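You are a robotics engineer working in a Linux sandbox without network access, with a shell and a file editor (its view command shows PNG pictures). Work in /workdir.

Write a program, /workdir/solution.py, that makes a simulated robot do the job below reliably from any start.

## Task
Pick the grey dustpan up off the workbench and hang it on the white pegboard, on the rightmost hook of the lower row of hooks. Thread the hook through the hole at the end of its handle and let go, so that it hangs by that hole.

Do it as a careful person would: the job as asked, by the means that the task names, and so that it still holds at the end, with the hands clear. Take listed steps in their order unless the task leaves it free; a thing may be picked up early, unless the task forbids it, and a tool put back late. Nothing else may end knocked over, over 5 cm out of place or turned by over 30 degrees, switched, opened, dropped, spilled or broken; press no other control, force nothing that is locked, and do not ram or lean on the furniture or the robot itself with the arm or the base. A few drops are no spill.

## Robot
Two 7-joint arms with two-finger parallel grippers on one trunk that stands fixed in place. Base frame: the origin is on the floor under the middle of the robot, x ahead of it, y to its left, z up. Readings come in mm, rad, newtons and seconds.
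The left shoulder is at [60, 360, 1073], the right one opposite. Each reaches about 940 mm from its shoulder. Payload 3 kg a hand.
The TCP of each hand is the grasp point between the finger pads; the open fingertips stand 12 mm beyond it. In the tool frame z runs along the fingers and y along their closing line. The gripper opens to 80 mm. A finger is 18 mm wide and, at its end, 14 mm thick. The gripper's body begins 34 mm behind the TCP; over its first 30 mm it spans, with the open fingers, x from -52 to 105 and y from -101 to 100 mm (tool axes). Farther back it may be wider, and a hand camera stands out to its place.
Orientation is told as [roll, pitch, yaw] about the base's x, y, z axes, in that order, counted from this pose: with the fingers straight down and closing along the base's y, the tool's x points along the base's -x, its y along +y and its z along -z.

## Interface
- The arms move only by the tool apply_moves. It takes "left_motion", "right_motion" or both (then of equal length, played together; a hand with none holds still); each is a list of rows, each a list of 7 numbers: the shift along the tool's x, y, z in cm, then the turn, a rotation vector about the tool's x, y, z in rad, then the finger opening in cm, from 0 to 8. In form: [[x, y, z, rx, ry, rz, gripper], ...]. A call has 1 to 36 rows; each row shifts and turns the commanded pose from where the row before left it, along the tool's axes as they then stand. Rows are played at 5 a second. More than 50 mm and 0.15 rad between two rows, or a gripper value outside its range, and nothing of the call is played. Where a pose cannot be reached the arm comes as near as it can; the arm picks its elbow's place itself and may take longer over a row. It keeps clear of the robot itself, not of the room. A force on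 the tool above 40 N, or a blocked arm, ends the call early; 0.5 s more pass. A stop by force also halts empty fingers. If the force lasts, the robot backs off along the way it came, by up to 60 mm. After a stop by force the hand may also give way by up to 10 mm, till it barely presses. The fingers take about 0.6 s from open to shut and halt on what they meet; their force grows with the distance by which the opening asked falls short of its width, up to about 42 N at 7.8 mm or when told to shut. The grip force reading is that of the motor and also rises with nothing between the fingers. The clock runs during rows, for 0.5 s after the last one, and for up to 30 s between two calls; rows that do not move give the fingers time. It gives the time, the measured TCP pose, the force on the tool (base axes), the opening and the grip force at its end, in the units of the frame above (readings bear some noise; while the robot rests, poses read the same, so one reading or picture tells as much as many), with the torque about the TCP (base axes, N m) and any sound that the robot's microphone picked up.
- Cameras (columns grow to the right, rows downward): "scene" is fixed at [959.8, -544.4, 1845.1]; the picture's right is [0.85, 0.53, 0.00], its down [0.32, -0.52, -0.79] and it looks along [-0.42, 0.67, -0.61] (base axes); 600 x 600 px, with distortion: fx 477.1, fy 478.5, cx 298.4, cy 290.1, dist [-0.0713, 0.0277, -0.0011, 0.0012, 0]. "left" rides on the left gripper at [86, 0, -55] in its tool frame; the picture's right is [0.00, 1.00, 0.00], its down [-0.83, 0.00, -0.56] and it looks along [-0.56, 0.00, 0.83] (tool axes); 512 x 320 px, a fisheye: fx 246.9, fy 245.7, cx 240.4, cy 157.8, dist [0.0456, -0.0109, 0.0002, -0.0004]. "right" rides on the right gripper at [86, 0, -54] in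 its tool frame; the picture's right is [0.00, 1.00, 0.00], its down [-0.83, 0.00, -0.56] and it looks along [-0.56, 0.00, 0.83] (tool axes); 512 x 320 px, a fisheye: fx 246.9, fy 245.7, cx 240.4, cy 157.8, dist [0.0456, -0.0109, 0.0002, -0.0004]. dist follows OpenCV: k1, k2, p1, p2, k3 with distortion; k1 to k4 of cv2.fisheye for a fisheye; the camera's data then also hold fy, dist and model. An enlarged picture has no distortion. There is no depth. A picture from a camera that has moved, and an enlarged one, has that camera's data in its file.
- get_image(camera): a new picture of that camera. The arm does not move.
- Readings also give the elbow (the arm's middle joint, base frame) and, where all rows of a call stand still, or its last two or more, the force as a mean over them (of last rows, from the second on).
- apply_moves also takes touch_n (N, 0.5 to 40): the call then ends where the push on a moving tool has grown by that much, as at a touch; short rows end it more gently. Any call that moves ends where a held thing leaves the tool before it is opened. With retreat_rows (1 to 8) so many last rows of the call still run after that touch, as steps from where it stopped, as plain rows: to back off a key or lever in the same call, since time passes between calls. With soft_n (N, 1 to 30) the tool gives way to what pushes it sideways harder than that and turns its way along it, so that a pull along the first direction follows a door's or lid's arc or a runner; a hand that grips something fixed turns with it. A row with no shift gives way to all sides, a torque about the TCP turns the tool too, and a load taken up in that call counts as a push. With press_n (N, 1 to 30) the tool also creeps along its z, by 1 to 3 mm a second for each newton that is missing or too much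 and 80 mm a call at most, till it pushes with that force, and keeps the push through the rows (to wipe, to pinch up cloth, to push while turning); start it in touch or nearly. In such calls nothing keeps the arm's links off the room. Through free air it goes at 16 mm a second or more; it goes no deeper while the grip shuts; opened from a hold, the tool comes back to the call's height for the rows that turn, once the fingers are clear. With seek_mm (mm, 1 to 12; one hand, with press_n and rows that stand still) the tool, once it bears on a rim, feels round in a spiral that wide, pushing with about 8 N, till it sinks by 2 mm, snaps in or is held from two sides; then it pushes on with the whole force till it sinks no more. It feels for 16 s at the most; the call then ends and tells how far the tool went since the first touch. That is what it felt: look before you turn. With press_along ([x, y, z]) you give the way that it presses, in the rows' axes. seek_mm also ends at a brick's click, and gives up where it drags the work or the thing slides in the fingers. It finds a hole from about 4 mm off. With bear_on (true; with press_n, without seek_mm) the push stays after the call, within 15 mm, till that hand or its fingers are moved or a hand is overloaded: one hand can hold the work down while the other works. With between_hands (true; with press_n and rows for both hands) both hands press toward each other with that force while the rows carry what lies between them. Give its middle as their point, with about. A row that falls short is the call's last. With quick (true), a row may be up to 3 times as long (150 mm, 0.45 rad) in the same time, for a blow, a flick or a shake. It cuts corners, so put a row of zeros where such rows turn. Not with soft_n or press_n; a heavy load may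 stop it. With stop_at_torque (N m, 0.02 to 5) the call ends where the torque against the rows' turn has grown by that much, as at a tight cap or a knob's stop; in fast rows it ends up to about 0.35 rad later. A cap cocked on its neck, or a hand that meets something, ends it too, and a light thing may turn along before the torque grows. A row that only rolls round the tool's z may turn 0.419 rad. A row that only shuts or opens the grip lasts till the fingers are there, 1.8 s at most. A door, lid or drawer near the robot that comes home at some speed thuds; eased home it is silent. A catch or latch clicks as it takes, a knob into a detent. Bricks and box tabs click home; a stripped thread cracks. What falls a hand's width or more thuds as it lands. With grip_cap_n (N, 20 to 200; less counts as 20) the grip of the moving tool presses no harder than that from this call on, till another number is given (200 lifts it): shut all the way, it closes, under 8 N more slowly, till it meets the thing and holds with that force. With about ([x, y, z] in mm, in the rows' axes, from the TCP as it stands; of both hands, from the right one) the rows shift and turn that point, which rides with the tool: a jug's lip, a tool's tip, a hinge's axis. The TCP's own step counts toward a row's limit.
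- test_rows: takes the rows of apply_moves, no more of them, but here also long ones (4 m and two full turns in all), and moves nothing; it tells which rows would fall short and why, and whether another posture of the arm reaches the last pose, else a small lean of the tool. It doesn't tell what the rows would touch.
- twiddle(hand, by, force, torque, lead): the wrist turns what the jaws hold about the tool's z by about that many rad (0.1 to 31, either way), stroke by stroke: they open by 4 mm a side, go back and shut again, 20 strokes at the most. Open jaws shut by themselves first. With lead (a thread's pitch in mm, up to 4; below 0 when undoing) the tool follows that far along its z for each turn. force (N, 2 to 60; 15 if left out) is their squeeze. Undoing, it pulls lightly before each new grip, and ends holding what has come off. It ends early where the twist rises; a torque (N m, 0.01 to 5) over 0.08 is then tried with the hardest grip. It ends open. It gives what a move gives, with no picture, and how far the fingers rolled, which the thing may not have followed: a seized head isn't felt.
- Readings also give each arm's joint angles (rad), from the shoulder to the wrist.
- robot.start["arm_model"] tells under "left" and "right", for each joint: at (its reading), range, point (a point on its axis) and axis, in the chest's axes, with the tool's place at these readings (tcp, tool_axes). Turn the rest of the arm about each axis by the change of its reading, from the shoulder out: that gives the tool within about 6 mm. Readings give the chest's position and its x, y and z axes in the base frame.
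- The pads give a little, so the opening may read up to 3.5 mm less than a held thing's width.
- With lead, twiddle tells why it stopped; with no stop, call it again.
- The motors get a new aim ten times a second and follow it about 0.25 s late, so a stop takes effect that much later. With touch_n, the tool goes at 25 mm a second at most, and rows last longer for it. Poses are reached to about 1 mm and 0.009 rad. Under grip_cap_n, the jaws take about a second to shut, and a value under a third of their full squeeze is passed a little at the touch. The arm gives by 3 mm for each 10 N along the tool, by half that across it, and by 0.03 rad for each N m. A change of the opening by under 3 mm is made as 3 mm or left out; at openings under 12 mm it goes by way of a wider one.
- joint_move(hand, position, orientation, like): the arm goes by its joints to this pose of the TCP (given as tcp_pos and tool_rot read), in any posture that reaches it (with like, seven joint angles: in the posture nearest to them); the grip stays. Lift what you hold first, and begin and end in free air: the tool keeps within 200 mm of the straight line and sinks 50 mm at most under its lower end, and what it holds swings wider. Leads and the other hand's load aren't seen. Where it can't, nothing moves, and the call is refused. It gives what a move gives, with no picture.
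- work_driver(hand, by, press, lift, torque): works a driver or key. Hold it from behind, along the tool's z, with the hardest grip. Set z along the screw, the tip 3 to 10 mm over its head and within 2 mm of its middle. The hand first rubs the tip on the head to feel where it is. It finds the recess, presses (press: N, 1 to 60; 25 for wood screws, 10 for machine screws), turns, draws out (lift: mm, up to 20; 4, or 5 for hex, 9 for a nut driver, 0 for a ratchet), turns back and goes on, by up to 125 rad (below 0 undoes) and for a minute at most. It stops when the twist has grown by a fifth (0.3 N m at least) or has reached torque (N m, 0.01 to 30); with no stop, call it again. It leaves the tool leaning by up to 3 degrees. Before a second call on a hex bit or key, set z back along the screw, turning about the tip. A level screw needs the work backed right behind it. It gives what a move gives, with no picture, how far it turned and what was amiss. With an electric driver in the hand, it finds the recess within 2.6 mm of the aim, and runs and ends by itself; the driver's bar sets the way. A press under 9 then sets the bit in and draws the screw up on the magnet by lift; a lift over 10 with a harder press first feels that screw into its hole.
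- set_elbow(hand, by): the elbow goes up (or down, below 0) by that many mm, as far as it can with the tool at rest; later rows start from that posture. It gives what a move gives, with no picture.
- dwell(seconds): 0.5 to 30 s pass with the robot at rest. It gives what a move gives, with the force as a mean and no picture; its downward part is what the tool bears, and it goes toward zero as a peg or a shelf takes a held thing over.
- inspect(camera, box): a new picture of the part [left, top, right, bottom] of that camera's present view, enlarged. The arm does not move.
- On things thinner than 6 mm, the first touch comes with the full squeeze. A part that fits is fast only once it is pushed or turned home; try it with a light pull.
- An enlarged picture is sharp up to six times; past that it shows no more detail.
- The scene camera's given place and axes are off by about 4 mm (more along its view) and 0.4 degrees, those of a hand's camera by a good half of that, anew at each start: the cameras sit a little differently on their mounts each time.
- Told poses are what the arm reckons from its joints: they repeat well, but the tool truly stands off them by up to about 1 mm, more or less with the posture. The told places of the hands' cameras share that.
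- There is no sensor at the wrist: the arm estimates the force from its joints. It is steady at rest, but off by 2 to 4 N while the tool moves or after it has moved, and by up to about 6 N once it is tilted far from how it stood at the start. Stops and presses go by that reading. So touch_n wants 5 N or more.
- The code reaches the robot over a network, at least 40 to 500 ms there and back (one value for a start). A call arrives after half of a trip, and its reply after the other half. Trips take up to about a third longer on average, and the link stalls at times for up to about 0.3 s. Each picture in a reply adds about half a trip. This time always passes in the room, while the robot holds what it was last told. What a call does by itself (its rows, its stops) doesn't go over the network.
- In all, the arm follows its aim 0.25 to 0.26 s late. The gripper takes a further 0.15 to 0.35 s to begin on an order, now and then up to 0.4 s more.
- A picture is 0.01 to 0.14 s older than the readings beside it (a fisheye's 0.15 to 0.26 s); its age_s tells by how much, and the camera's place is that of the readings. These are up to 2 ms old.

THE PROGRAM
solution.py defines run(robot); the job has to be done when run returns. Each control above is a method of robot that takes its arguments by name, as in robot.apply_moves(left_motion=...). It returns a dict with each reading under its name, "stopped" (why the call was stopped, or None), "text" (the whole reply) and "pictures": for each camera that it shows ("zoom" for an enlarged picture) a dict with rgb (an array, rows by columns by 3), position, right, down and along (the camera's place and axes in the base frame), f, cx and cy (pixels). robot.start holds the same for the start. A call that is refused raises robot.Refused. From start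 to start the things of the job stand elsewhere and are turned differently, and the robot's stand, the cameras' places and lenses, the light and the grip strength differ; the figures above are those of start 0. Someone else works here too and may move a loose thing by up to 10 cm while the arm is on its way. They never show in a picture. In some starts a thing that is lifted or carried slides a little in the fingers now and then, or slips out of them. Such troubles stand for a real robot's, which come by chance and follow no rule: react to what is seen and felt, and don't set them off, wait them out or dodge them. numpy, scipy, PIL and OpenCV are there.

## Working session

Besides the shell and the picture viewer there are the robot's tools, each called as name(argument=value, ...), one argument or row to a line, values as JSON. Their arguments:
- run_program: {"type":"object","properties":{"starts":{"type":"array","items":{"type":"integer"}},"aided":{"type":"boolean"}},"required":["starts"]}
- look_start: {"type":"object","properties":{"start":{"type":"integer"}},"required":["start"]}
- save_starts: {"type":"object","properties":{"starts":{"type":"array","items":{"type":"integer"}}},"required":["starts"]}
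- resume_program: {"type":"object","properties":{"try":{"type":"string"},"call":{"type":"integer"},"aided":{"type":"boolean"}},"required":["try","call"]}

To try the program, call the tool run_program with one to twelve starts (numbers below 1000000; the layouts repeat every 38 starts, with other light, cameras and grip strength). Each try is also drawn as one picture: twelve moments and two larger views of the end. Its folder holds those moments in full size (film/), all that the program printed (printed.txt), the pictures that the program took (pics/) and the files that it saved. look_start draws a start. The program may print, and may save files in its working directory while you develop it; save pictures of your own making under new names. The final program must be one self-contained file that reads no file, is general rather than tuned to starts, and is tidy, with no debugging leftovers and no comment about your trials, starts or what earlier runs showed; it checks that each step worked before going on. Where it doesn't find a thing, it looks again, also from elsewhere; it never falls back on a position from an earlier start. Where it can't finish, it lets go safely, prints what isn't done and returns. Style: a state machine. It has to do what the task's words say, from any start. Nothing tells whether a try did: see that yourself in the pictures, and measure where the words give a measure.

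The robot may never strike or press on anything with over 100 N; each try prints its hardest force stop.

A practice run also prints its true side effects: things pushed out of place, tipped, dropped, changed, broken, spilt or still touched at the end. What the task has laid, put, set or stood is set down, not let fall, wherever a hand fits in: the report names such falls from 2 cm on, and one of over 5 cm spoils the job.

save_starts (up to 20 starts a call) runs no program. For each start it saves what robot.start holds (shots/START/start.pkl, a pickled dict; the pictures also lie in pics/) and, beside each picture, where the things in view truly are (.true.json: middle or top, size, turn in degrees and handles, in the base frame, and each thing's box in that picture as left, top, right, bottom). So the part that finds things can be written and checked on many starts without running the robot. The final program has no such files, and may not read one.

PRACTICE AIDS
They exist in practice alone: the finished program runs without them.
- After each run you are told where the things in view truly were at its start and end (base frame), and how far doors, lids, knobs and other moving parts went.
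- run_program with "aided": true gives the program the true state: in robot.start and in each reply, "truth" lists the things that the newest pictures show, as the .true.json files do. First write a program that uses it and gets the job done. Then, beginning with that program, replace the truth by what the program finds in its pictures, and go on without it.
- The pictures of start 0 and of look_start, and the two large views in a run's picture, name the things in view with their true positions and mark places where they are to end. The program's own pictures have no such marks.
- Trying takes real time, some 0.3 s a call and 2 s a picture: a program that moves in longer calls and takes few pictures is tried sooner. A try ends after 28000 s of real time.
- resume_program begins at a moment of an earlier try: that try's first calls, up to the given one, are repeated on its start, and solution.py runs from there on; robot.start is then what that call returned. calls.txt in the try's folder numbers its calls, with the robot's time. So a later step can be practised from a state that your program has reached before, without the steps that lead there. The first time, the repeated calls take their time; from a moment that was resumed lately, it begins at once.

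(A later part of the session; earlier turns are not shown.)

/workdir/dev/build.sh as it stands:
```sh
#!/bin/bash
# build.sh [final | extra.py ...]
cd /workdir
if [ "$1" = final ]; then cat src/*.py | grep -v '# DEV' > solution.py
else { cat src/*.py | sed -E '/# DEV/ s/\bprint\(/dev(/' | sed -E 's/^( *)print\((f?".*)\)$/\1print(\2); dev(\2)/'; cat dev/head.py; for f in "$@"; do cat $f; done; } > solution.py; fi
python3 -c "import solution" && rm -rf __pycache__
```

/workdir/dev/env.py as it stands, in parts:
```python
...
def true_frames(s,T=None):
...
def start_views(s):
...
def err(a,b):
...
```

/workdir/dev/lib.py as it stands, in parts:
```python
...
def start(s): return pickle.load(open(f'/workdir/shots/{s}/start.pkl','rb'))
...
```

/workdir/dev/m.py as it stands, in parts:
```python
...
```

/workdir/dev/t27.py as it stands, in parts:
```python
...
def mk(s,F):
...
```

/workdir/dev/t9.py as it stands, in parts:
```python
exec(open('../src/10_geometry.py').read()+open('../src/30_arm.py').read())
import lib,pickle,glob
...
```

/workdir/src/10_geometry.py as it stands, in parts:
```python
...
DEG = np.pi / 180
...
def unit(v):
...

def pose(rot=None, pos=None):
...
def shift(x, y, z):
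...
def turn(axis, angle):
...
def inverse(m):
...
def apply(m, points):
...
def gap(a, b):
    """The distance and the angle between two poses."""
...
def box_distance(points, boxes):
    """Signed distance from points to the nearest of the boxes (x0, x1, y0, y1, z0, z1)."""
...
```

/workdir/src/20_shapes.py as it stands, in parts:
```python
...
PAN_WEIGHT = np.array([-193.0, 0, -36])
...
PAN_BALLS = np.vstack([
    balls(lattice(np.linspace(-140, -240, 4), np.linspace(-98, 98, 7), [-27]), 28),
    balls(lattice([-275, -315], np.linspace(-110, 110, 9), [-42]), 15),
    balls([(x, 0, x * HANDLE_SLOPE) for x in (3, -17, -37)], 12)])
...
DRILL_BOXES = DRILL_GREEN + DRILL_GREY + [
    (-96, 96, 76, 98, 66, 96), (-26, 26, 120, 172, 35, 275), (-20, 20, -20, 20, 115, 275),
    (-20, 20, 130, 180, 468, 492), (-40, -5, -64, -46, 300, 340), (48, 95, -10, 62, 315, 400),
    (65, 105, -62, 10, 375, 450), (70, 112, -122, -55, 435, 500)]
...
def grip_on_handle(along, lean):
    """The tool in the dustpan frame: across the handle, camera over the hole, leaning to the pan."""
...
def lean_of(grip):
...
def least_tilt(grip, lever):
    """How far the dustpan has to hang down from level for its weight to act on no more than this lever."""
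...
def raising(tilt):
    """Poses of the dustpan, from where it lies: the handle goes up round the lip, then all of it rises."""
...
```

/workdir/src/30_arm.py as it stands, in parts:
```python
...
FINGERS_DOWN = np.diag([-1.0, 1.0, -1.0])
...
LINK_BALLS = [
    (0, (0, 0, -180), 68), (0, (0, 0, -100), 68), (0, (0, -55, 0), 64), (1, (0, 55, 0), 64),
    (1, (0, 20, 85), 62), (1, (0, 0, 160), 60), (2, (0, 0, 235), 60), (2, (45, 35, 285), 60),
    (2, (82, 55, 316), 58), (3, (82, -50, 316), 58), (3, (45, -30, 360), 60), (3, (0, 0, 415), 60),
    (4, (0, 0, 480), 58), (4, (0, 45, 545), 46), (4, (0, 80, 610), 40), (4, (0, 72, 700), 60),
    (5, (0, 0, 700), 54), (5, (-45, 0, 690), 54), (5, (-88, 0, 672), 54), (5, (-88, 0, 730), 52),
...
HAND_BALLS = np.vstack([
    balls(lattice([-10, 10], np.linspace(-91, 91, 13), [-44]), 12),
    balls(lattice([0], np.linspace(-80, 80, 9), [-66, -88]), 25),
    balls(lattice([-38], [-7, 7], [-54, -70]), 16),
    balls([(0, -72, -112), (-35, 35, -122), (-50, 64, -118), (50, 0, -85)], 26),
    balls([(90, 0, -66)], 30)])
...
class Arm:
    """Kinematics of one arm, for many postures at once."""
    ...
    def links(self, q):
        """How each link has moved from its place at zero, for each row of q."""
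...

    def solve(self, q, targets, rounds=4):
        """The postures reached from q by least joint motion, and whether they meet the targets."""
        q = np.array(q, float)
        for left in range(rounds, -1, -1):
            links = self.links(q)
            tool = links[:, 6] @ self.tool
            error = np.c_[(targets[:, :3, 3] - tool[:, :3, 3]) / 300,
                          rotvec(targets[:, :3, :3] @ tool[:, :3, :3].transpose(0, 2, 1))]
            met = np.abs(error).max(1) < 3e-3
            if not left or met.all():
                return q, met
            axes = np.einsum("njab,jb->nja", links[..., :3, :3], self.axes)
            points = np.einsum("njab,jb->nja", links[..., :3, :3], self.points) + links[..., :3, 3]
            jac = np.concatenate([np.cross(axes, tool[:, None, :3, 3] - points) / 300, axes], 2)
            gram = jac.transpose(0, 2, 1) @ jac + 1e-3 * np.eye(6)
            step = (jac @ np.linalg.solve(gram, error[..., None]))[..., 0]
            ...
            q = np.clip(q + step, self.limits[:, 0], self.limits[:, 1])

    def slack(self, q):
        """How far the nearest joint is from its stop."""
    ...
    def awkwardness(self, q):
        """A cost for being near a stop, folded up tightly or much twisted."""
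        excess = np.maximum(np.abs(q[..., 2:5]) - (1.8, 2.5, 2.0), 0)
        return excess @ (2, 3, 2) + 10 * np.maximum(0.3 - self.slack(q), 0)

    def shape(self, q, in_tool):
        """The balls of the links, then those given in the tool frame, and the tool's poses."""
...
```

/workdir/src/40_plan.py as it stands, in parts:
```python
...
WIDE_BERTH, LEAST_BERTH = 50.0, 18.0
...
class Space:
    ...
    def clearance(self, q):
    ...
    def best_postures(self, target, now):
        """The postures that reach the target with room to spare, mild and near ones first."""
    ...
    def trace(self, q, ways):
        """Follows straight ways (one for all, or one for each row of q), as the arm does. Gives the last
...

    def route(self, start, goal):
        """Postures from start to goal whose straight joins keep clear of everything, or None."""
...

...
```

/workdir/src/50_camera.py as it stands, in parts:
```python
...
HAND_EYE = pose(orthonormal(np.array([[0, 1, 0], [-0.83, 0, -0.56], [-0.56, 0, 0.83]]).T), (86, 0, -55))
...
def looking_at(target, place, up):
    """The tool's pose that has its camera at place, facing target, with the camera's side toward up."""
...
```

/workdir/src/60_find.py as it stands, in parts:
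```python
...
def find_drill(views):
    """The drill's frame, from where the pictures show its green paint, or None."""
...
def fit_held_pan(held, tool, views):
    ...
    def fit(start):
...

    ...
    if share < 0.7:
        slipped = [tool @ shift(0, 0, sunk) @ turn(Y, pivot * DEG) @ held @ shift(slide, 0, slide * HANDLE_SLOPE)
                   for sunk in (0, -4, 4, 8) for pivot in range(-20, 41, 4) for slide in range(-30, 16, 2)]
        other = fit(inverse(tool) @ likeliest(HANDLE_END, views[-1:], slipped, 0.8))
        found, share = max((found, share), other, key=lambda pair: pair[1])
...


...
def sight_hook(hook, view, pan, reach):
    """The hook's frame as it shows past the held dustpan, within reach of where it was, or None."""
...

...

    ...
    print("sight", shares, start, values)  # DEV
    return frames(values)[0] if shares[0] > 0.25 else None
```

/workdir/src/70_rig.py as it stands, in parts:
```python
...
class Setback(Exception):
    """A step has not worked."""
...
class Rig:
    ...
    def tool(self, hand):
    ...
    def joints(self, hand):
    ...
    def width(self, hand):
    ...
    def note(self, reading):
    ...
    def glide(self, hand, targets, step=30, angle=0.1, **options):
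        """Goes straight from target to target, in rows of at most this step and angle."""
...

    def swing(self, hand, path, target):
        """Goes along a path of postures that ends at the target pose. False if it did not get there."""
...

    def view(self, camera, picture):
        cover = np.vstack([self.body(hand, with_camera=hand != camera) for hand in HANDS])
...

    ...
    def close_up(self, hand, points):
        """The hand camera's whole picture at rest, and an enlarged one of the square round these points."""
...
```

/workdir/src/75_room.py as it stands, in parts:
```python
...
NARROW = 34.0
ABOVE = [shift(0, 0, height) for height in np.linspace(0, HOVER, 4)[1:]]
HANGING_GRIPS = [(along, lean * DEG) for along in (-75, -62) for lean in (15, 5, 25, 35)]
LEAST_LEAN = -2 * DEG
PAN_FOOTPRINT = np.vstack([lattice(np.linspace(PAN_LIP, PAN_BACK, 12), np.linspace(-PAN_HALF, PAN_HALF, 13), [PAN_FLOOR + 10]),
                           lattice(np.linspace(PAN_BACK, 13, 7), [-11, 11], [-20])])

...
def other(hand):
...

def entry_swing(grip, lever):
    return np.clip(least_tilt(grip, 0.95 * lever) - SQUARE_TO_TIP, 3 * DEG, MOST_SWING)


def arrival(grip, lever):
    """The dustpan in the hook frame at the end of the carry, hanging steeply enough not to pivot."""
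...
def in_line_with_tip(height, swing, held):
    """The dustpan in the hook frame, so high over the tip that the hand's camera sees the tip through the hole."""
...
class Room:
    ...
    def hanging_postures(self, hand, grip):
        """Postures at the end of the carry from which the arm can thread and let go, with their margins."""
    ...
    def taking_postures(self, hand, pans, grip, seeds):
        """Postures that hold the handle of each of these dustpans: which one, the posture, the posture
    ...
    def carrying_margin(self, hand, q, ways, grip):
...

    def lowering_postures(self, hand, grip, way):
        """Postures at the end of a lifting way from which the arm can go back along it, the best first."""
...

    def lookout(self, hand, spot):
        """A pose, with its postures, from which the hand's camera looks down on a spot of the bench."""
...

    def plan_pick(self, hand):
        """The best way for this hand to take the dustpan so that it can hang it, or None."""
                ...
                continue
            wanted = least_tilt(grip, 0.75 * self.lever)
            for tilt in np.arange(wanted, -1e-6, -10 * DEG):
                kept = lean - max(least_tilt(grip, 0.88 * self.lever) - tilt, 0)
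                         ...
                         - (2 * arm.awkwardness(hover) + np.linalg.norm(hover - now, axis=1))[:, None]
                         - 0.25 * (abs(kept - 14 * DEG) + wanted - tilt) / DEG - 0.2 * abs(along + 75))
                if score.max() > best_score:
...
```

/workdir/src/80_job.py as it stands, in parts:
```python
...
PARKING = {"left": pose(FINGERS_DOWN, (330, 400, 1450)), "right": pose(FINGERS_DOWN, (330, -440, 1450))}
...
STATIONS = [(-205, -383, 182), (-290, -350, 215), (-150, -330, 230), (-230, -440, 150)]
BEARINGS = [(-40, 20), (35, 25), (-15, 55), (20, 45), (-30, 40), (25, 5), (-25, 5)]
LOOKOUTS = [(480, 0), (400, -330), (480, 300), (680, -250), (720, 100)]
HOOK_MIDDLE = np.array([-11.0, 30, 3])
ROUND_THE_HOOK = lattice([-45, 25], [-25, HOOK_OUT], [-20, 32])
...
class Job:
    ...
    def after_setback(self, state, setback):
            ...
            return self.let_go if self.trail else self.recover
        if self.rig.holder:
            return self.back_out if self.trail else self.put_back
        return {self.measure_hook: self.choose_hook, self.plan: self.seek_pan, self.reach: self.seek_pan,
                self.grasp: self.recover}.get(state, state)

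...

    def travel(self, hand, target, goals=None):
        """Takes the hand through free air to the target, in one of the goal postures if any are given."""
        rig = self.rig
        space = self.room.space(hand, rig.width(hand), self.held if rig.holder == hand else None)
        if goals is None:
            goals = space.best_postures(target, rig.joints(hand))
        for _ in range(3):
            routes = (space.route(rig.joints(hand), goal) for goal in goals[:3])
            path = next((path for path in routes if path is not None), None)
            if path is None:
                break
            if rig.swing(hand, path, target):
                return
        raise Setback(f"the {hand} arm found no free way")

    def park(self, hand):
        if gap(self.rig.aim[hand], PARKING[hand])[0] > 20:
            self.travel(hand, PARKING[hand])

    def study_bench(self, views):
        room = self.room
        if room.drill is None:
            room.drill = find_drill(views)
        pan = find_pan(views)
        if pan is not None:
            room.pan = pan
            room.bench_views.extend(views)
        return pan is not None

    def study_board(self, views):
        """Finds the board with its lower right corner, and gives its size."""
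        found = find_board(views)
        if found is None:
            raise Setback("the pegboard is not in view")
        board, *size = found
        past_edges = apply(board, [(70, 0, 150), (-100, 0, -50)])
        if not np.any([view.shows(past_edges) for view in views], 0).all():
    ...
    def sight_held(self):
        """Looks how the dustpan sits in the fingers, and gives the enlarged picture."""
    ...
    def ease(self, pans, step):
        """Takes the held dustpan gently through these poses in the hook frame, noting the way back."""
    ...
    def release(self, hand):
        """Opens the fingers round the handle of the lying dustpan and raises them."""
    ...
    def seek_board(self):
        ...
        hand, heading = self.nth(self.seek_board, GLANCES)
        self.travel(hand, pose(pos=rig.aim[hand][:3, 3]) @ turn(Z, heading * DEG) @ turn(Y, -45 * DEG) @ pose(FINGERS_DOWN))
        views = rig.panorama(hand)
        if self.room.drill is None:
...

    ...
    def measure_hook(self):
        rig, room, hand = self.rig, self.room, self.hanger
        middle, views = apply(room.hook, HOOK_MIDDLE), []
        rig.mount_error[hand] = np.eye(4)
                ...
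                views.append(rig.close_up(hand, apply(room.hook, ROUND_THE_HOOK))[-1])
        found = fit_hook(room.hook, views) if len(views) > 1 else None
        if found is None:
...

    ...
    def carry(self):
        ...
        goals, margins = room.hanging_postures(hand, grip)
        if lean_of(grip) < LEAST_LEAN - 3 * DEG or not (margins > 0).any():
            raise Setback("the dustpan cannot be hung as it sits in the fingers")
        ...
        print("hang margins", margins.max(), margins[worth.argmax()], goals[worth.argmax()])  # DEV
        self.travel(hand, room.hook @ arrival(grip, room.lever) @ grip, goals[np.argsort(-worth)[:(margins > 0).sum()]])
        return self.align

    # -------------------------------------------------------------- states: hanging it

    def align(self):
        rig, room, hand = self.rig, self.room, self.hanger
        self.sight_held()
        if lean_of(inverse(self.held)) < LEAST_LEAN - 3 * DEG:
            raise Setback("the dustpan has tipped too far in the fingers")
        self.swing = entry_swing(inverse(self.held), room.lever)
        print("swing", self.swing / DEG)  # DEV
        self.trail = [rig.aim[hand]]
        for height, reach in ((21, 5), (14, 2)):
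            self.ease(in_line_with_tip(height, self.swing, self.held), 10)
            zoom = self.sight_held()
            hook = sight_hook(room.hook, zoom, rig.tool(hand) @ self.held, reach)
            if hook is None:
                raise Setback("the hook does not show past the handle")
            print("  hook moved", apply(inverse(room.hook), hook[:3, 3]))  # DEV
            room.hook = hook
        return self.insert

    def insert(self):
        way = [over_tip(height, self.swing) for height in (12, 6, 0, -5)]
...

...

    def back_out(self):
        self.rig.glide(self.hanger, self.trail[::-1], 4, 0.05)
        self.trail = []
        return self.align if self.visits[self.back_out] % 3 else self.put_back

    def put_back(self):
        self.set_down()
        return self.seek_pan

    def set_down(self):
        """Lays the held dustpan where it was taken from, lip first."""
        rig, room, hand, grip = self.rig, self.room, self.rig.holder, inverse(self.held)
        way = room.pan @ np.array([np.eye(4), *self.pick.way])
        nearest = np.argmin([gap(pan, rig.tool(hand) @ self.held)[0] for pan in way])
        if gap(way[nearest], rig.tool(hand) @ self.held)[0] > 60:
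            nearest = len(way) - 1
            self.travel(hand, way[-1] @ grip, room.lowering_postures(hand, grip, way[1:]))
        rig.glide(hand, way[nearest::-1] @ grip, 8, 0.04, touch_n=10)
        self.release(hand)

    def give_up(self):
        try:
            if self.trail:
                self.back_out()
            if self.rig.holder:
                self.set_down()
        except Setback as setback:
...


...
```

```bash
cd /workdir && grep -n "" runs/024_start34/calls.txt | sed -n 55,80p | cut -c1-60 | tr '\n' ';'; ls runs/024_start34/pics | grep png | tr '\n' ' '; OMP_NUM_THREADS=1 python3 - <<'E'
import sys; sys.path.insert(0,'dev')
from env import *
st=lib.start(34); hook,drill,pan,room=true_frames(34); arm=Arm(st,'left')
est=find_drill(start_views(34)); print('drill err',err(drill,est))
Q=np.array([[0.8,0.56,-0.2,1.2,0.03,2.11,-0.11],[0.77,0.49,-0.16,1.01,-0.02,1.92,-0.31],[0.75,0.42,-0.13,0.79,-0.07,1.74,-0.51],[0.73,0.32,-0.11,0.66,-0.12,1.51,-0.7],[0.64,0.21,-0.09,0.66,-0.04,1.36,-0.96],[0.55,0.07,-0.09,0.74,0.05,1.17,-1.22],[0.57,0.11,-0.05,0.99,0.01,0.98,-1.43],[0.58,0.15,0.,1.25,-0.03,0.77,-1.64],[0.42,0.07,-0.13,1.34,-0.33,0.98,-1.85],[0.24,-0.01,-0.27,1.44,-0.59,1.19,-2.09]])
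for lean in (15,-17):
  print('lean',lean)
  load=inverse(grip_on_handle(-75,lean*DEG)); B=np.c_[apply(load,PAN_BALLS[:,:3]),PAN_BALLS[:,3]]
  for a,b in zip(Q,Q[1:]):
    c,r,t=arm.shape(np.linspace(a,b,9),B); c=c[:,len(LINK_BALLS):]; r=r[len(LINK_BALLS):]
    print((box_distance(apply(inverse(drill),c),DRILL_BOXES)-r).min(1).round())
E
```

```text
55:55 76.6 s apply_moves;56:56 76.7 s get_image;57:57 77.9 s dwell;58:58 78.0 s get_image;59:59 78.2 s get_image;60:60 78.4 s inspect;61:61 80.6 s joint_move;62:62 80.7 s get_image;63:63 82.0 s joint_move;64:64 82.2 s get_image;65:65 83.3 s joint_move;66:66 83.5 s get_image;67:67 85.4 s joint_move;68:68 85.5 s get_image;69:69 86.8 s joint_move;70:70 86.9 s get_image;71:71 88.9 s joint_move;72:72 89.1 s get_image;73:73 90.4 s joint_move;74:74 90.5 s get_image;75:75 92.6 s joint_move;76:76 92.7 s get_image;77:77 94.0 s joint_move;78:78 94.1 s get_image;79:79 95.3 s dwell;80:80 95.4 s get_image;000_left.png 000_right.png 000_scene.png 006_zoom.png 007_zoom.png 008_zoom.png 017_zoom.png 018_zoom.png 019_zoom.png 024_zoom.png 025_zoom.png 026_zoom.png 039_left.png 040_zoom.png 047_left.png 048_zoom.png 056_left.png 057_zoom.png 062_left.png 063_zoom.png 068_left.png 071_left.png 072_left.png 073_zoom.png 075_left.png 077_left.png 080_left.png 082_left.png 084_left.png 087_left.png 089_left.png 091_left.png 094_left.png 096_left.png 097_left.png 098_zoom.png 101_left.png 103_left.png 104_left.png 105_zoom.png 107_left.png 109_left.png 110_left.png 111_zoom.png 114_left.png 116_left.png 117_left.png 118_zoom.png 121_left.png 123_left.png 124_left.png 125_zoom.png 133_left.png 134_zoom.png drill 0.6485549132947976
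drill err [ 2.67  4.73  0.   -1.87]
lean 15
[ 35.  48.  65.  86. 109. 100.  91.  86.  84.]
[84. 82. 80. 63. 55. 54. 57. 60. 67.]
[ 67.  77.  92. 108. 128. 150. 174. 200. 225.]
[225. 230. 236. 242. 250. 258. 268. 277. 288.]
[288. 298. 308. 319. 330. 342. 354. 367. 380.]
[380. 364. 349. 333. 317. 302. 286. 270. 255.]
[255. 239. 224. 208. 193. 179. 165. 151. 139.]
[139. 128. 124. 124. 118. 104.  93.  86.  81.]
[ 81.  72.  63.  60.  68.  89. 114. 144. 176.]
lean -17
[39. 36. 37. 40. 48. 55. 67. 85. 91.]
[91. 83. 80. 79. 81. 76. 58. 49. 49.]
[ 49.  50.  52.  64.  82. 106. 132. 159. 186.]
[186. 202. 217. 231. 246. 260. 274. 287. 300.]
[300. 310. 320. 329. 338. 344. 350. 356. 362.]
[362. 347. 331. 316. 301. 287. 273. 260. 246.]
[246. 232. 217. 204. 191. 179. 168. 158. 149.]
[149. 131. 116. 101.  81.  62.  42.  33.  15.]
[ 15. -11. -14.   6.  39.  74. 111. 150. 190.]
```

```bash
cd /workdir && awk '$2>140 && $2<175' runs/023_start22/calls.txt | cut -c1-80 | tr '\n' ';'; ls runs/023_start22/film; z=($(ls runs/023_start22/pics/*_zoom.png)); echo ${#z[@]}; python3 dev/m.py 4 380 ${z[9]} ${z[10]} ${z[14]} ${z[15]} ${z[19]} ${z[20]} ${z[25]} ${z[26]} runs/023_start22/film/*0[5-8]*
```

```text
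97 143.6 s apply_moves;98 147.4 s joint_move;99 148.7 s joint_move;100 150.1 s joint_move;101 152.2 s joint_move;102 153.7 s joint_move;103 155.1 s joint_move;104 156.4 s joint_move;105 157.8 s joint_move;106 159.2 s joint_move;107 160.6 s joint_move;108 162.8 s joint_move;109 164.2 s joint_move;110 165.7 s joint_move;111 166.9 s apply_moves;112 169.4 s apply_moves;113 171.1 s apply_moves;114 172.4 s dwell;115 172.7 s get_image;116 173.1 s get_image;117 173.4 s get_image;00_0s.png
01_19s.png
02_41s.png
03_58s.png
04_74s.png
05_95s.png
06_114s.png
07_147s.png
08_173s.png
09_204s.png
10_254s.png
11_287s.png
31
```

View /workdir/dev/a.jpg

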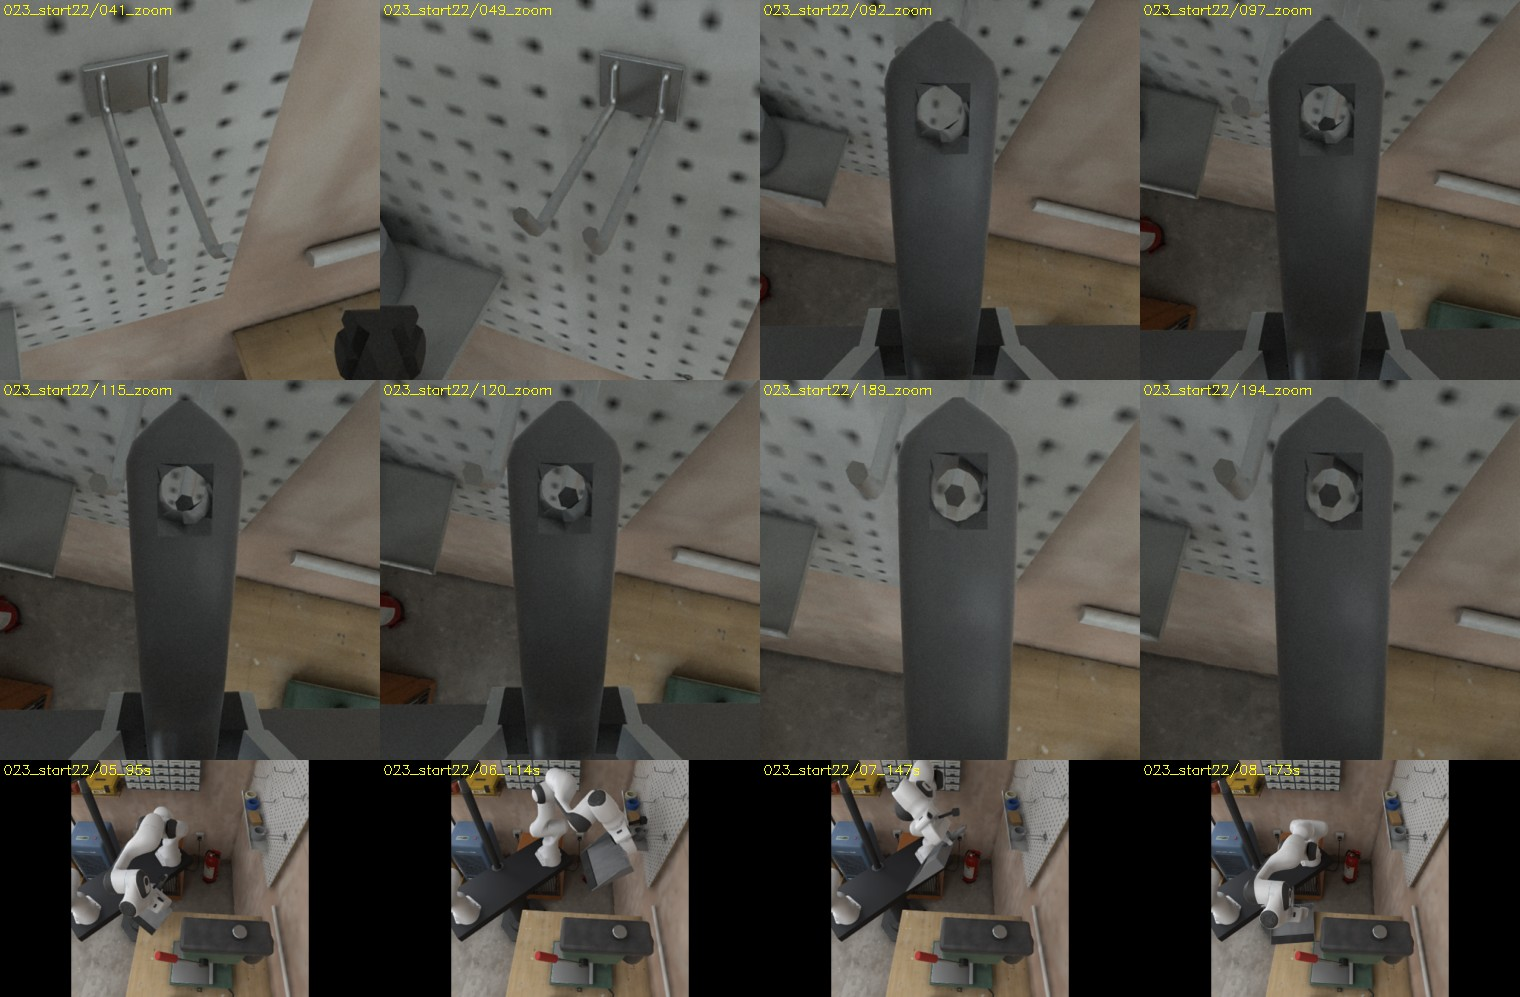

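```bash
cd /workdir && python3 - <<'E'
def sub(path, old, new):
    s=open(path).read(); assert old in s, (path, old); open(path,'w').write(s.replace(old,new))
def between_marks(path, a, b, new):
    s=open(path).read(); i=s.index(a); j=s.index(b,i) if b else len(s); open(path,'w').write(s[:i]+new+s[j:])

between_marks('src/40_plan.py','    def route(self, start, goal):',None,'''    def along(self, paths, parts):
        """Postures along paths of five knots, so many to a join. With a load they are bent so that it
        hangs as it does at the steeper end of the path for most of the way."""
        shares = np.linspace(0, 1, 4 * parts + 1)[:, None]
        q = np.maximum(1 - np.abs(4 * shares - np.arange(5)), 0) @ paths
        if self.load is None:
            return q
        tools = self.arm.tools(q.reshape(-1, 7))
        up = tools[:, 2, :3].reshape(len(paths), -1, 3)
        first, last = up[0, [0, -1]]
        blend = np.clip(3 * shares - 2 * ((first - last) @ self.load[:3, 0] > 0), 0, 1)
        wanted = unit(first + blend * (last - first))
        angles = np.arccos(np.clip((wanted * up).sum(-1, keepdims=True), -1, 1))
        tools[:, :3, :3] @= Rotation.from_rotvec((unit(np.cross(wanted, up)) * angles).reshape(-1, 3)).as_matrix()
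        return self.arm.solve(q.reshape(-1, 7), tools, 5)[0].reshape(q.shape)

    def route(self, start, goal):
        """The knots of a path from start to goal that keeps clear of everything, or None."""
        ends = self.clearance(np.array([start, goal]))
        span = max(np.linalg.norm(goal - start), 0.5)

        def cost(paths):
            q = self.along(paths, 6)
            steps = np.linalg.norm(np.diff(q, axis=1), axis=2)
            q = q[:, 1:].reshape(-1, 7)
            trouble = (np.maximum(WIDE_BERTH - self.clearance(q), 0) / 15) ** 2 + self.tipping(q)
            return (steps ** 2 * 24 / span + trouble.reshape(steps.shape) * (steps + 0.03)).sum(1)

        def clear(path, berth):
            q = self.along(path[None], 40)[0]
            needed = np.minimum(berth, np.minimum(ends[0] - 3 + 40 * np.abs(q - start).max(1),
                                                  ends[1] - 3 + 40 * np.abs(q - goal).max(1)))
            return (self.clearance(q) > needed).all() and np.abs(np.diff(q, axis=0)).max() < 0.12

        best = np.linspace(start, goal, 5)
        if self.load is None and clear(best, WIDE_BERTH):
            return best[[0, -1]]
        for attempt in range(24):
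            spread = np.clip(span / 4, 0.15, 0.6) * (1, 0.5, 0.25)[attempt % 3]
            noise = self.rng.normal(size=(24, 1, 7)) * [[0.7], [1], [0.7]] + 0.5 * self.rng.normal(size=(24, 3, 7))
            tried = np.tile(best, (25, 1, 1))
            tried[1:, 1:-1] = np.clip(best[1:-1] + spread * noise * self.rng.uniform(0, 1, (24, 1, 7)),
                                      self.arm.limits[:, 0] + 0.08, self.arm.limits[:, 1] - 0.08)
            best = tried[cost(tried).argmin()]
            if attempt >= (5 if self.load is None else 14) and attempt % 3 == 2 and clear(best, LEAST_BERTH):
                return best
        return None

    def tipping(self, q):
        """A cost for holding the load so that it may pivot in the fingers, or askew, or near a joint's stop."""
        if self.load is None:
            return np.zeros(len(q))
        up = self.arm.tools(q)[:, 2, :3]
        lever = np.abs(np.cross(apply(self.load, PAN_WEIGHT), up)[:, 1])
        return (40 * np.maximum(lever / self.lever - 0.75, 0) + 20 * np.maximum(np.abs(up[:, 1]) - 0.2, 0)
                + 20 * np.maximum(0.2 - self.arm.slack(q), 0))
''')
sub('src/30_arm.py','''    def solve(self''','''    def tools(self, q):
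        return self.links(q)[:, 6] @ self.tool

    def solve(self''')
sub('src/30_arm.py','''        excess = np.maximum(np.abs(q[..., 2:5]) - (1.8, 2.5, 2.0), 0)
        return excess @ (2, 3, 2) +''','''        excess = np.maximum(q[..., 1:5] - (1.8, 1.8, 2.5, 2.0), 0) + np.maximum((-0.8, -1.8, 0, -2.0) - q[..., 1:5], 0)
        return excess @ (3, 2, 3, 2) +''')

between_marks('src/70_rig.py','    def swing(self, hand, path, target):','    def view(self','''    def astray(self, hand, posture):
        """How far the arm's links stand from where they would in this posture."""
        planned, reached = self.arms[hand].shape(np.array([posture, self.joints(hand)]), HAND_BALLS)[0][:, 4:]
        return np.linalg.norm(planned - reached, axis=1).max()

    def take_posture(self, hand, posture, target):
        """Goes by the joints to a target nearby. False if the arm was stopped or took another posture."""
        angles = Rotation.from_matrix(target[:3, :3] @ FINGERS_DOWN).as_euler("xyz")
        try:
            self.note(self.robot.joint_move(hand=hand, position=target[:3, 3].tolist(),
                                            orientation=angles.tolist(), like=posture.tolist()))
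            self.aim[hand] = self.tool(hand)
            arrived = not self.reading["stopped"]
        except self.robot.Refused:
            print("refused", self.joints(hand), posture)  # DEV
            arrived = self.glide(hand, target)
        if not arrived or self.astray(hand, posture) >= 45: print("swing stopped:", self.reading["stopped"], self.joints(hand), posture)  # DEV
        return arrived and self.astray(hand, posture) < 45

    def swing(self, hand, path, target):
        """Goes by the joints along a path of postures that ends at the target. False if it did not get there."""
        pieces = np.vstack([np.linspace(a, b, 2 + int(np.abs(b - a).max() / 0.55))[1:] for a, b in zip(path, path[1:])])
        poses = [*self.arms[hand].tools(pieces)[:-1], target]
        return all(self.take_posture(hand, posture, goal) for posture, goal in zip(pieces, poses))

    def convey(self, hand, postures, poses):
        """Glides through the tool poses of these postures, and brings the elbow back to them if it has drifted."""
        ok = self.glide(hand, poses, 25, 0.09); print("  astray", self.astray(hand, postures[-1]), self.joints(hand), postures[-1]) # DEV
        return (ok  # XXX
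                and (self.astray(hand, postures[-1]) < 30 or self.take_posture(hand, postures[-1], poses[-1])))

''')

between_marks('src/60_find.py','        slipped = [tool @ shift','        other = fit(','''        slipped = [tool @ shift(0, 0, sunk) @ inverse(grip_on_handle(along, lean * DEG))
                   for sunk in (0, -4, 4, 8) for lean in range(-26, 47, 4) for along in range(-90, -39, 2)]
''')
sub('src/60_find.py','shares[0] > 0.25 else','shares[0] > 0.2 else')

sub('src/75_room.py','for lean in (15, 5, 25, 35)]','for lean in (20, 12, 28, 4, 36)]')
sub('src/75_room.py','abs(kept - 14 * DEG)','abs(kept - 20 * DEG)')
sub('src/75_room.py','''            wanted = least_tilt(grip, 0.75 * self.lever)
''','''            wanted = least_tilt(grip, 0.75 * self.lever)
''')
between_marks('src/75_room.py','    def lowering_postures','    def lookout','''    def lowering(self, pick, grip):
        """Tool poses that lay the dustpan back, lip first, and the postures to begin them in, best first.
        As the lip bears on the bench, the dustpan turns back by as much as it has tipped in the fingers."""
        sag = max(lean_of(pick.grip) - lean_of(grip), 0)
        tilt = np.arcsin(pick.way[-1][2, 0]) + sag + 0.01
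        way = np.array([self.pan @ pan @ grip @ turn(Y, sag * (1 - np.arcsin(pan[2, 0]) / tilt))
                        for pan in (np.eye(4), *raising(tilt))])
        space = self.space(pick.hand, NARROW, None, ("bench", "pan"))
        q = space.postures(way[:1], 48, pick.postures[0])[1]
        if len(q):
            q, margins = space.trace(q, way[1:])
            q = q[np.argsort(np.linalg.norm(q - self.rig.joints(pick.hand), axis=1) - margins)]
        return way[::-1], q

''')

p='src/80_job.py'
between_marks(p,'    def travel(self','    def park(self','''    def travel(self, hand, target, goals=None):
        """Takes the empty hand through free air to the target, in one of the goal postures if any are given."""
        rig = self.rig
        space = self.room.space(hand, rig.width(hand))
        choices = space.best_postures(target, rig.joints(hand)) if goals is None else goals
        for _ in range(3):
            if rig.swing(hand, self.route(space, hand, choices), target):
                return
            if goals is None and gap(rig.tool(hand), target)[0] < 5:
                return
        raise Setback(f"the {hand} arm was stopped on its way")

    def route(self, space, hand, goals):
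        for goal in goals[:3]:
            path = space.route(self.rig.joints(hand), goal)
            if path is not None:
                return path
        raise Setback(f"the {hand} arm found no free way")

    def transport(self, target, goals):
        """Carries the dustpan through free air, leg by leg. False if it shifted in the fingers on the way."""
        rig, hand, held = self.rig, self.hanger, self.held
        space = self.room.space(hand, rig.width(hand), held)
        postures = space.along(self.route(space, hand, goals)[None], 6)[0, 1:]
        print("transport", space.clearance(postures).round(), space.tipping(postures).round())  # DEV
        poses = np.array([*space.arm.tools(postures[:-1]), target])
        for leg in np.array_split(np.arange(len(poses)), 4):
            if not rig.convey(hand, postures[leg], poses[leg]):
                return False
            self.sight_held()
            distance, angle = gap(held, self.held)
            if distance > 8 or angle > 5 * DEG:
                return False
        return True

''')
sub(p,'''        self.travel(hand, pose(pos=rig.aim[hand][:3, 3]) @ turn(Z, heading * DEG) @ turn(Y, -45 * DEG) @ pose(FINGERS_DOWN))
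''','''        raised = turn(Z, heading * DEG) @ turn(Y, -45 * DEG) @ pose(FINGERS_DOWN)
        rig.glide(hand, pose(raised[:3, :3], rig.aim[hand][:3, 3]), 30, 0.12)
''')
between_marks(p,'        middle, views = apply(room.hook, HOOK_MIDDLE), []','        found = fit_hook','''        space, views = room.space(hand, rig.width(hand)), []
        rig.mount_error[hand] = np.eye(4)
        for bearing, elevation in BEARINGS:
            facing = room.hook @ shift(*HOOK_MIDDLE) @ turn(Z, bearing * DEG) @ turn(X, -elevation * DEG)
            targets = [looking_at(facing[:3, 3], apply(facing, -distance * Y), Z) for distance in (175, 195, 215)]
            target = next((target for target in targets if len(space.best_postures(target, rig.joints(hand)))), None)
            if target is not None:
                print("bearing", bearing, elevation, gap(target @ HAND_EYE, facing)[0])  # DEV
                self.travel(hand, target)
                views.append(rig.close_up(hand, apply(room.hook, ROUND_THE_HOOK))[-1])
            if len(views) == 3:
                break
''')
sub(p,"BEARINGS = [(-40, 20), (35, 25), (-15, 55),","BEARINGS = [(-40, 20), (-10, 55), (35, 25),")
between_marks(p,'        self.travel(hand, room.hook @ arrival','    # -------------------------------------------------------------- states: hanging it','''        best = goals[np.argsort(-worth)[:(margins > 0).sum()]]
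        return self.align if self.transport(room.hook @ arrival(grip, room.lever) @ grip, best) else self.carry

''')
between_marks(p,'    def align(self):','    def insert(self):','''    def align(self):
        rig, room, hand = self.rig, self.room, self.hanger
        self.swing = entry_swing(inverse(self.held), room.lever)
        print("swing", self.swing / DEG)  # DEV
        self.trail = [rig.aim[hand]]
        for height, reach in ((21, 5), (14, 2.5), (14, 2.5)):
            self.ease(in_line_with_tip(height, self.swing, self.held), 10)
            zoom = self.sight_held()
            hook = sight_hook(room.hook, zoom, rig.tool(hand) @ self.held, reach)
            if hook is not None:
                print("  hook moved", apply(inverse(room.hook), hook[:3, 3]))  # DEV
                moved, room.hook = gap(room.hook, hook)[0], hook
                if height < 20 and moved < 1:
                    break
        if not hangable(inverse(self.held)):
            raise Setback("the dustpan has tipped too far in the fingers")
        return self.insert

''')
sub(p,"if lean_of(grip) < LEAST_LEAN - 3 * DEG or not (margins > 0).any():","if not hangable(grip) or not (margins > 0).any():")
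sub('src/75_room.py','def entry_swing(','''def hangable(grip):
    """Whether the hand's camera stays clear of the hook's tip with the dustpan held so."""
    return lean_of(grip) > LEAST_LEAN - 3 * DEG


def entry_swing(''')
between_marks(p,'    def back_out(self):','    def give_up(self):','''    def back_out(self):
        self.rig.glide(self.hanger, self.trail[::-1], 4, 0.05)
        self.trail = []
        self.sight_held()
        return self.align if hangable(inverse(self.held)) and self.visits[self.back_out] % 3 else self.put_back

    def put_back(self):
        rig, hand = self.rig, self.hanger
        try:
            self.sight_held()
        except Dropped:
            raise
        except Setback:
            self.held = inverse(TIPPED_GRIP)
        way, goals = self.room.lowering(self.pick, inverse(self.held))
        distances = [gap(step, rig.tool(hand))[0] for step in way]
        if min(distances) < 80:
            way = way[np.argmin(distances):]
        elif not self.transport(way[0], goals):
            return self.put_back
        if not rig.glide(hand, way, 10, 0.05, touch_n=25) and gap(rig.tool(hand), way[-1])[0] > 12:
            raise Setback("the dustpan met something on its way down")
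        self.release(hand)
        return self.seek_pan

''')
sub(p,'''            if self.rig.holder:
                self.set_down()
''','''            if self.rig.holder:
                self.put_back()
''')
sub('src/75_room.py','LEAST_LEAN = -2 * DEG\n','LEAST_LEAN = -2 * DEG\nTIPPED_GRIP = grip_on_handle(-75, -22 * DEG)\n')
sub('src/70_rig.py','''        ok = self.glide(hand, poses, 25, 0.09); print("  astray", self.astray(hand, postures[-1]), self.joints(hand), postures[-1]) # DEV
        return (ok  # XXX
                and (self.astray(hand, postures[-1]) < 30 or self.take_posture(hand, postures[-1], poses[-1])))
''','''        if not self.glide(hand, poses, 25, 0.09):
            return False
        print("  astray", self.astray(hand, postures[-1]), self.joints(hand), postures[-1])  # DEV
        return self.astray(hand, postures[-1]) < 30 or self.take_posture(hand, postures[-1], poses[-1])
''')
E
python3 -c "import numpy; print(numpy.__version__)"; dev/build.sh
cat > dev/t28.py <<'E'
# offline: carry routes
from t27 import *
def f(a):
    s,F=a; R,hand=mk(s,F); rig=R.rig
    rig.reading=dict(rig.reading); o=other(hand)
    sp=R.space(o,80,None,("arm",)); rig.reading[o+'_joint angles']=sp.best_postures(PARKING[o],rig.joints(o))[0]
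    T=rig.arms[o].tools(rig.joints(o)[None])[0]; rig.reading[o+'_tcp_pos']=T[:3,3]; rig.reading[o+'_tool_rot']=[0,0,0]
    with contextlib.redirect_stdout(io.StringIO()) as b: p=R.plan_pick(hand)
    if p is None: return f'{s} none'
    q,met=rig.arms[hand].solve(p.postures,(R.pan@p.grip)[None],20); q,_=R.carrying_margin(hand,q,R.pan@p.way,p.grip)
    goals,m=R.hanging_postures(hand,p.grip); worth=m-2*np.linalg.norm(goals-q,axis=1)-2*rig.arms[hand].awkwardness(goals)
    sp=R.space(hand,22,inverse(p.grip)); t=time.time()
    for k,g in enumerate(goals[np.argsort(-worth)[:3]]):
        path=sp.route(q[0],g)
        if path is not None: break
    else: return f'{s} F{F} no route {q} {g}'
    P=sp.along(path[None],6)[0]; T=sp.arm.tools(P)
    return f'{s} F{F} lean {lean_of(p.grip)/DEG:.0f} m {p.margin:.0f} k{k} {time.time()-t:.1f}s len {np.linalg.norm(np.diff(T[:,:3,3],axis=0),axis=1).sum():.0f} dq {np.abs(np.diff(P,axis=0)).sum(0).round(1)} tip {sp.tipping(P).max():.1f} slack {sp.arm.slack(P).min():.2f} cl {sp.clearance(P)[::2].round().astype(int)}'
if __name__=='__main__':
  with Pool(2) as P:
    for l in P.imap(f,[(int(s),F) for s in sys.argv[1:] for F in(20,36)]): print(l)
E
cd dev && OMP_NUM_THREADS=1 python3 t28.py 0 1 10 12 17 19 22 27 34 37
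```

```text
2.3.5
0 F20 no route [[-1.06  0.9   1.64  2.46 -0.85 -0.04 -3.35]] [-1.04 -0.51  0.72  2.05 -0.86  0.5  -1.72]
0 F36 lean 28 m 25 k0 2.4s len 1316 dq [1.3 1.2 1.6 0.7 0.9 1.3 1.2] tip 0.0 slack 0.32 cl [ 38 101 156 156 152  97  36  37  40  45  52  53  39]
1 F20 lean 20 m 25 k0 2.0s len 611 dq [0.5 1.  0.4 0.9 0.5 1.1 0.7] tip 0.1 slack 0.89 cl [ 40  63  62  71  83  92  89  65  63  70  92 106  40]
1 F36 lean 20 m 25 k0 1.9s len 587 dq [0.2 0.5 0.6 0.2 0.4 0.4 1.1] tip 0.0 slack 1.06 cl [ 37  63  89  94  59  53  60  65  76  94 107  72  39]
10 F20 lean 20 m 25 k0 2.1s len 754 dq [1.4 1.3 1.1 0.5 1.2 1.6 1.8] tip 0.0 slack 0.26 cl [40 57 77 98 80 74 49 49 44 40 50 56 40]
10 F36 lean 20 m 25 k0 2.0s len 799 dq [0.6 1.  0.8 0.2 0.6 1.1 1.4] tip 0.0 slack 0.43 cl [ 37  86 105 109 105  74  71 109 107 102 104  64  39]
12 F20 lean 20 m 24 k0 2.9s len 576 dq [1.4 0.7 1.  1.  1.2 0.7 1.3] tip 8.7 slack 0.30 cl [ 39  53  53  69  78 106 123 145 149 146 120  78  40]
12 F36 lean 20 m 25 k0 2.1s len 486 dq [0.2 0.5 0.4 1.2 0.8 0.5 0.6] tip 0.0 slack 0.33 cl [ 35  53  79  82  93 111 116 103  95  90  72  55  39]
17 F20 lean 4 m 8 k0 1.8s len 621 dq [0.5 1.1 0.3 1.3 0.6 1.  1.7] tip 0.0 slack 0.25 cl [ 19  53  86 111 135 156 150 156 156 148 115  77  40]
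17 F36 lean 4 m 16 k0 2.6s len 729 dq [0.5 1.4 1.  1.9 1.  0.5 1.5] tip 2.2 slack 0.21 cl [ 36  47  48  78 103 130 156 156 138 107  75  53  39]
19 F20 lean 20 m 25 k0 2.0s len 844 dq [0.6 1.3 0.5 1.1 0.9 1.4 1.2] tip 16.2 slack 0.70 cl [ 39  52  63  63  42  63 108 132 148 156 118  76  40]
19 F36 lean 20 m 25 k0 2.5s len 700 dq [0.3 0.7 0.6 0.3 0.6 0.6 1.4] tip 0.0 slack 1.25 cl [ 38  54  70  85  85  61  58  82 106 136 138  92  39]
22 F20 lean 36 m 25 k0 2.2s len 708 dq [0.7 1.2 1.1 1.4 1.4 1.9 1.2] tip 22.3 slack 0.32 cl [ 25  32  38  48  34  54  78  58  67 112 127  75  40]
22 F36 lean 20 m 25 k0 2.2s len 674 dq [0.5 0.7 0.5 0.5 0.7 0.8 1.7] tip 0.0 slack 1.12 cl [ 24  49  61  74  90  99 119  93  72  61  90  72  39]
27 F20 lean 20 m 25 k0 1.9s len 862 dq [1.  0.5 1.1 0.5 2.5 2.2 2.6] tip 0.0 slack 0.72 cl [ 40  66  84 101  75  66  72  61  66  86  75  63  40]
27 F36 lean 20 m 25 k0 2.1s len 809 dq [0.7 0.7 0.9 0.7 1.7 1.7 3.2] tip 0.0 slack 0.53 cl [ 37  54  61  83  62  57  74 103 105  98 133 117  39]
34 F20 lean 28 m 25 k0 2.1s len 825 dq [1.  0.9 1.1 1.1 1.3 2.  1.4] tip 16.2 slack 0.48 cl [ 34  46  59  72  69  55  97  91 104  89  89  89  40]
34 F36 lean 20 m 25 k0 2.0s len 648 dq [0.4 0.4 0.7 0.5 1.  0.9 2. ] tip 0.0 slack 1.22 cl [ 34  61  84 106 109 116 114  91  87 107 106  71  39]
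37 F20 lean 28 m 25 k0 2.0s len 759 dq [0.7 1.2 1.9 0.5 1.4 2.4 2.3] tip 16.2 slack 0.63 cl [ 39  44  51  60  48  58  69 108 147  86  60  45  40]
37 F36 lean 20 m 15 k0 2.0s len 627 dq [0.8 0.4 0.4 0.9 1.  1.  2.9] tip 0.0 slack 0.49 cl [ 37  47  63  86  93 118 112 120 102  94  75  56  39]
```

```bash
cd /workdir/dev && OMP_NUM_THREADS=1 python3 - <<'E'
from t27 import *
R,hand=mk(0,20); rig=R.rig; arm=rig.arms[hand]; print(arm.limits.T, rig.arms['right'].limits.T)
for along,lean in HANGING_GRIPS[:5]:
    grip=grip_on_handle(along,lean)
    _,q,hover,down=R.taking_postures(hand,R.pan[None],grip,48)
    for tilt in (49,39,29,19):
        l,up=R.carrying_margin(hand,q,R.pan@raising(tilt*DEG),grip); m=np.minimum(up,down); i=(m-arm.awkwardness(l)).argmax()
        print(round(lean/DEG),tilt,m[i].round(),q[i],l[i],arm.awkwardness(l[i]).round(1))
    h,m=R.hanging_postures(hand,grip); print('   hang',h[m>20][np.argsort(h[m>20][:,0])][[0,-1]])
E
```

```text
[[-2.86 -1.73 -2.86  0.1  -2.86 -0.58 -3.65]
 [ 2.86  1.73  2.86  3.04  2.86  3.12  2.08]] [[-2.86 -1.73 -2.86  0.1  -2.86 -0.58 -3.65]
 [ 2.86  1.73  2.86  3.04  2.86  3.12  2.08]]
20 49 1.0 [ 1.59  0.53 -0.88  2.04  1.02  0.66  1.89] [ 1.46 -0.51 -0.79  2.46  1.44  0.35  1.16] 0.0
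20 39 1.0 [ 1.59  0.53 -0.88  2.04  1.02  0.66  1.89] [ 1.5  -0.33 -0.79  2.39  1.26  0.34  1.39] 0.0
20 29 1.0 [ 1.59  0.53 -0.88  2.04  1.02  0.66  1.89] [ 1.57 -0.16 -0.84  2.31  1.06  0.37  1.64] 0.0
20 19 7.0 [-0.16  0.56  0.9   2.1  -0.51  0.44 -3.39] [-0.81  0.52  1.54  2.29 -0.33  0.29 -3.57] 2.2
   hang [[-1.36 -0.7   0.92  2.04 -0.08  0.48 -2.3 ]
 [ 1.75  0.73 -2.2   2.04 -0.    0.48 -2.35]]
12 49 -21.0 [-1.41 -0.71  2.06  1.96  1.01  0.87  1.97] [-1.55  0.6   2.25  2.51  0.85  0.21  1.67] 0.9
12 39 -21.0 [-1.41 -0.71  2.06  1.96  1.01  0.87  1.97] [-1.52  0.39  2.23  2.41  0.72  0.29  1.86] 1.7
12 29 0.0 [-0.11  0.57  0.9   2.01 -0.54  0.64 -3.35] [-1.04  0.55  1.75  2.34 -0.29  0.33 -3.62] 2.7
12 19 7.0 [-0.11  0.57  0.9   2.01 -0.54  0.64 -3.35] [-0.78  0.43  1.52  2.22 -0.27  0.46 -3.58] 2.3
   hang [[-1.91  0.62  2.28  1.86 -1.46  1.36 -1.68]
 [ 1.78  0.66 -2.22  1.96  0.06  0.63 -2.43]]
28 49 22.0 [-0.32  0.69  1.03  2.13 -0.8   0.32 -3.23] [-1.18  1.07  1.66  2.55 -0.98 -0.14 -3.36] 0.2
28 39 25.0 [-0.32  0.69  1.03  2.13 -0.8   0.32 -3.23] [-1.08  0.92  1.64  2.48 -0.89 -0.05 -3.33] 0.0
28 29 25.0 [-0.32  0.69  1.03  2.13 -0.8   0.32 -3.23] [-0.96  0.81  1.59  2.39 -0.82  0.06 -3.32] 0.0
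28 19 25.0 [-0.32  0.69  1.03  2.13 -0.8   0.32 -3.23] [-0.81  0.72  1.49  2.31 -0.75  0.18 -3.31] 0.0
   hang [[-1.39 -0.75  0.93  2.1  -0.25  0.34 -2.12]
 [ 1.1  -0.58 -0.8   1.99 -1.71  1.28 -1.49]]
4 49 -25.0 [-1.42 -0.77  2.03  1.87  0.88  1.    2.08] [-0.37 -0.5   0.79  2.39  1.45  0.96  1.47] 0.0
4 39 -25.0 [-1.42 -0.77  2.03  1.87  0.88  1.    2.08] [-0.45 -0.39  0.98  2.29  1.23  0.83  1.65] 0.0
4 29 0.0 [-0.05  0.61  0.89  1.91 -0.58  0.85 -3.31] [-1.05  0.45  1.78  2.27 -0.22  0.5  -3.62] 2.7
4 19 8.0 [-0.05  0.61  0.89  1.91 -0.58  0.85 -3.31] [-0.69  0.36  1.46  2.14 -0.24  0.63 -3.57] 2.2
   hang [[-1.87  0.61  2.25  1.77 -1.31  1.39 -1.76]
 [ 1.78  0.59 -2.22  1.87  0.12  0.8  -2.5 ]]
36 49 25.0 [ 1.31  0.4  -0.56  2.11  1.42  0.46  1.45] [ 1.13 -0.38 -0.61  2.5   1.93  0.75  0.74] 0.0
36 39 25.0 [ 1.31  0.4  -0.56  2.11  1.42  0.46  1.45] [ 1.18 -0.25 -0.58  2.4   1.86  0.62  0.86] 0.0
36 29 25.0 [ 1.31  0.4  -0.56  2.11  1.42  0.46  1.45] [ 1.23 -0.11 -0.56  2.32  1.74  0.53  1.02] 0.0
36 19 25.0 [ 1.31  0.4  -0.56  2.11  1.42  0.46  1.45] [ 1.27  0.02 -0.55  2.24  1.57  0.47  1.23] 0.0
   hang [[-1.15 -0.57  0.78  2.07 -1.07  0.43 -1.49]
 [ 1.12 -0.6  -0.81  2.05 -1.89  1.33 -1.4 ]]
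```

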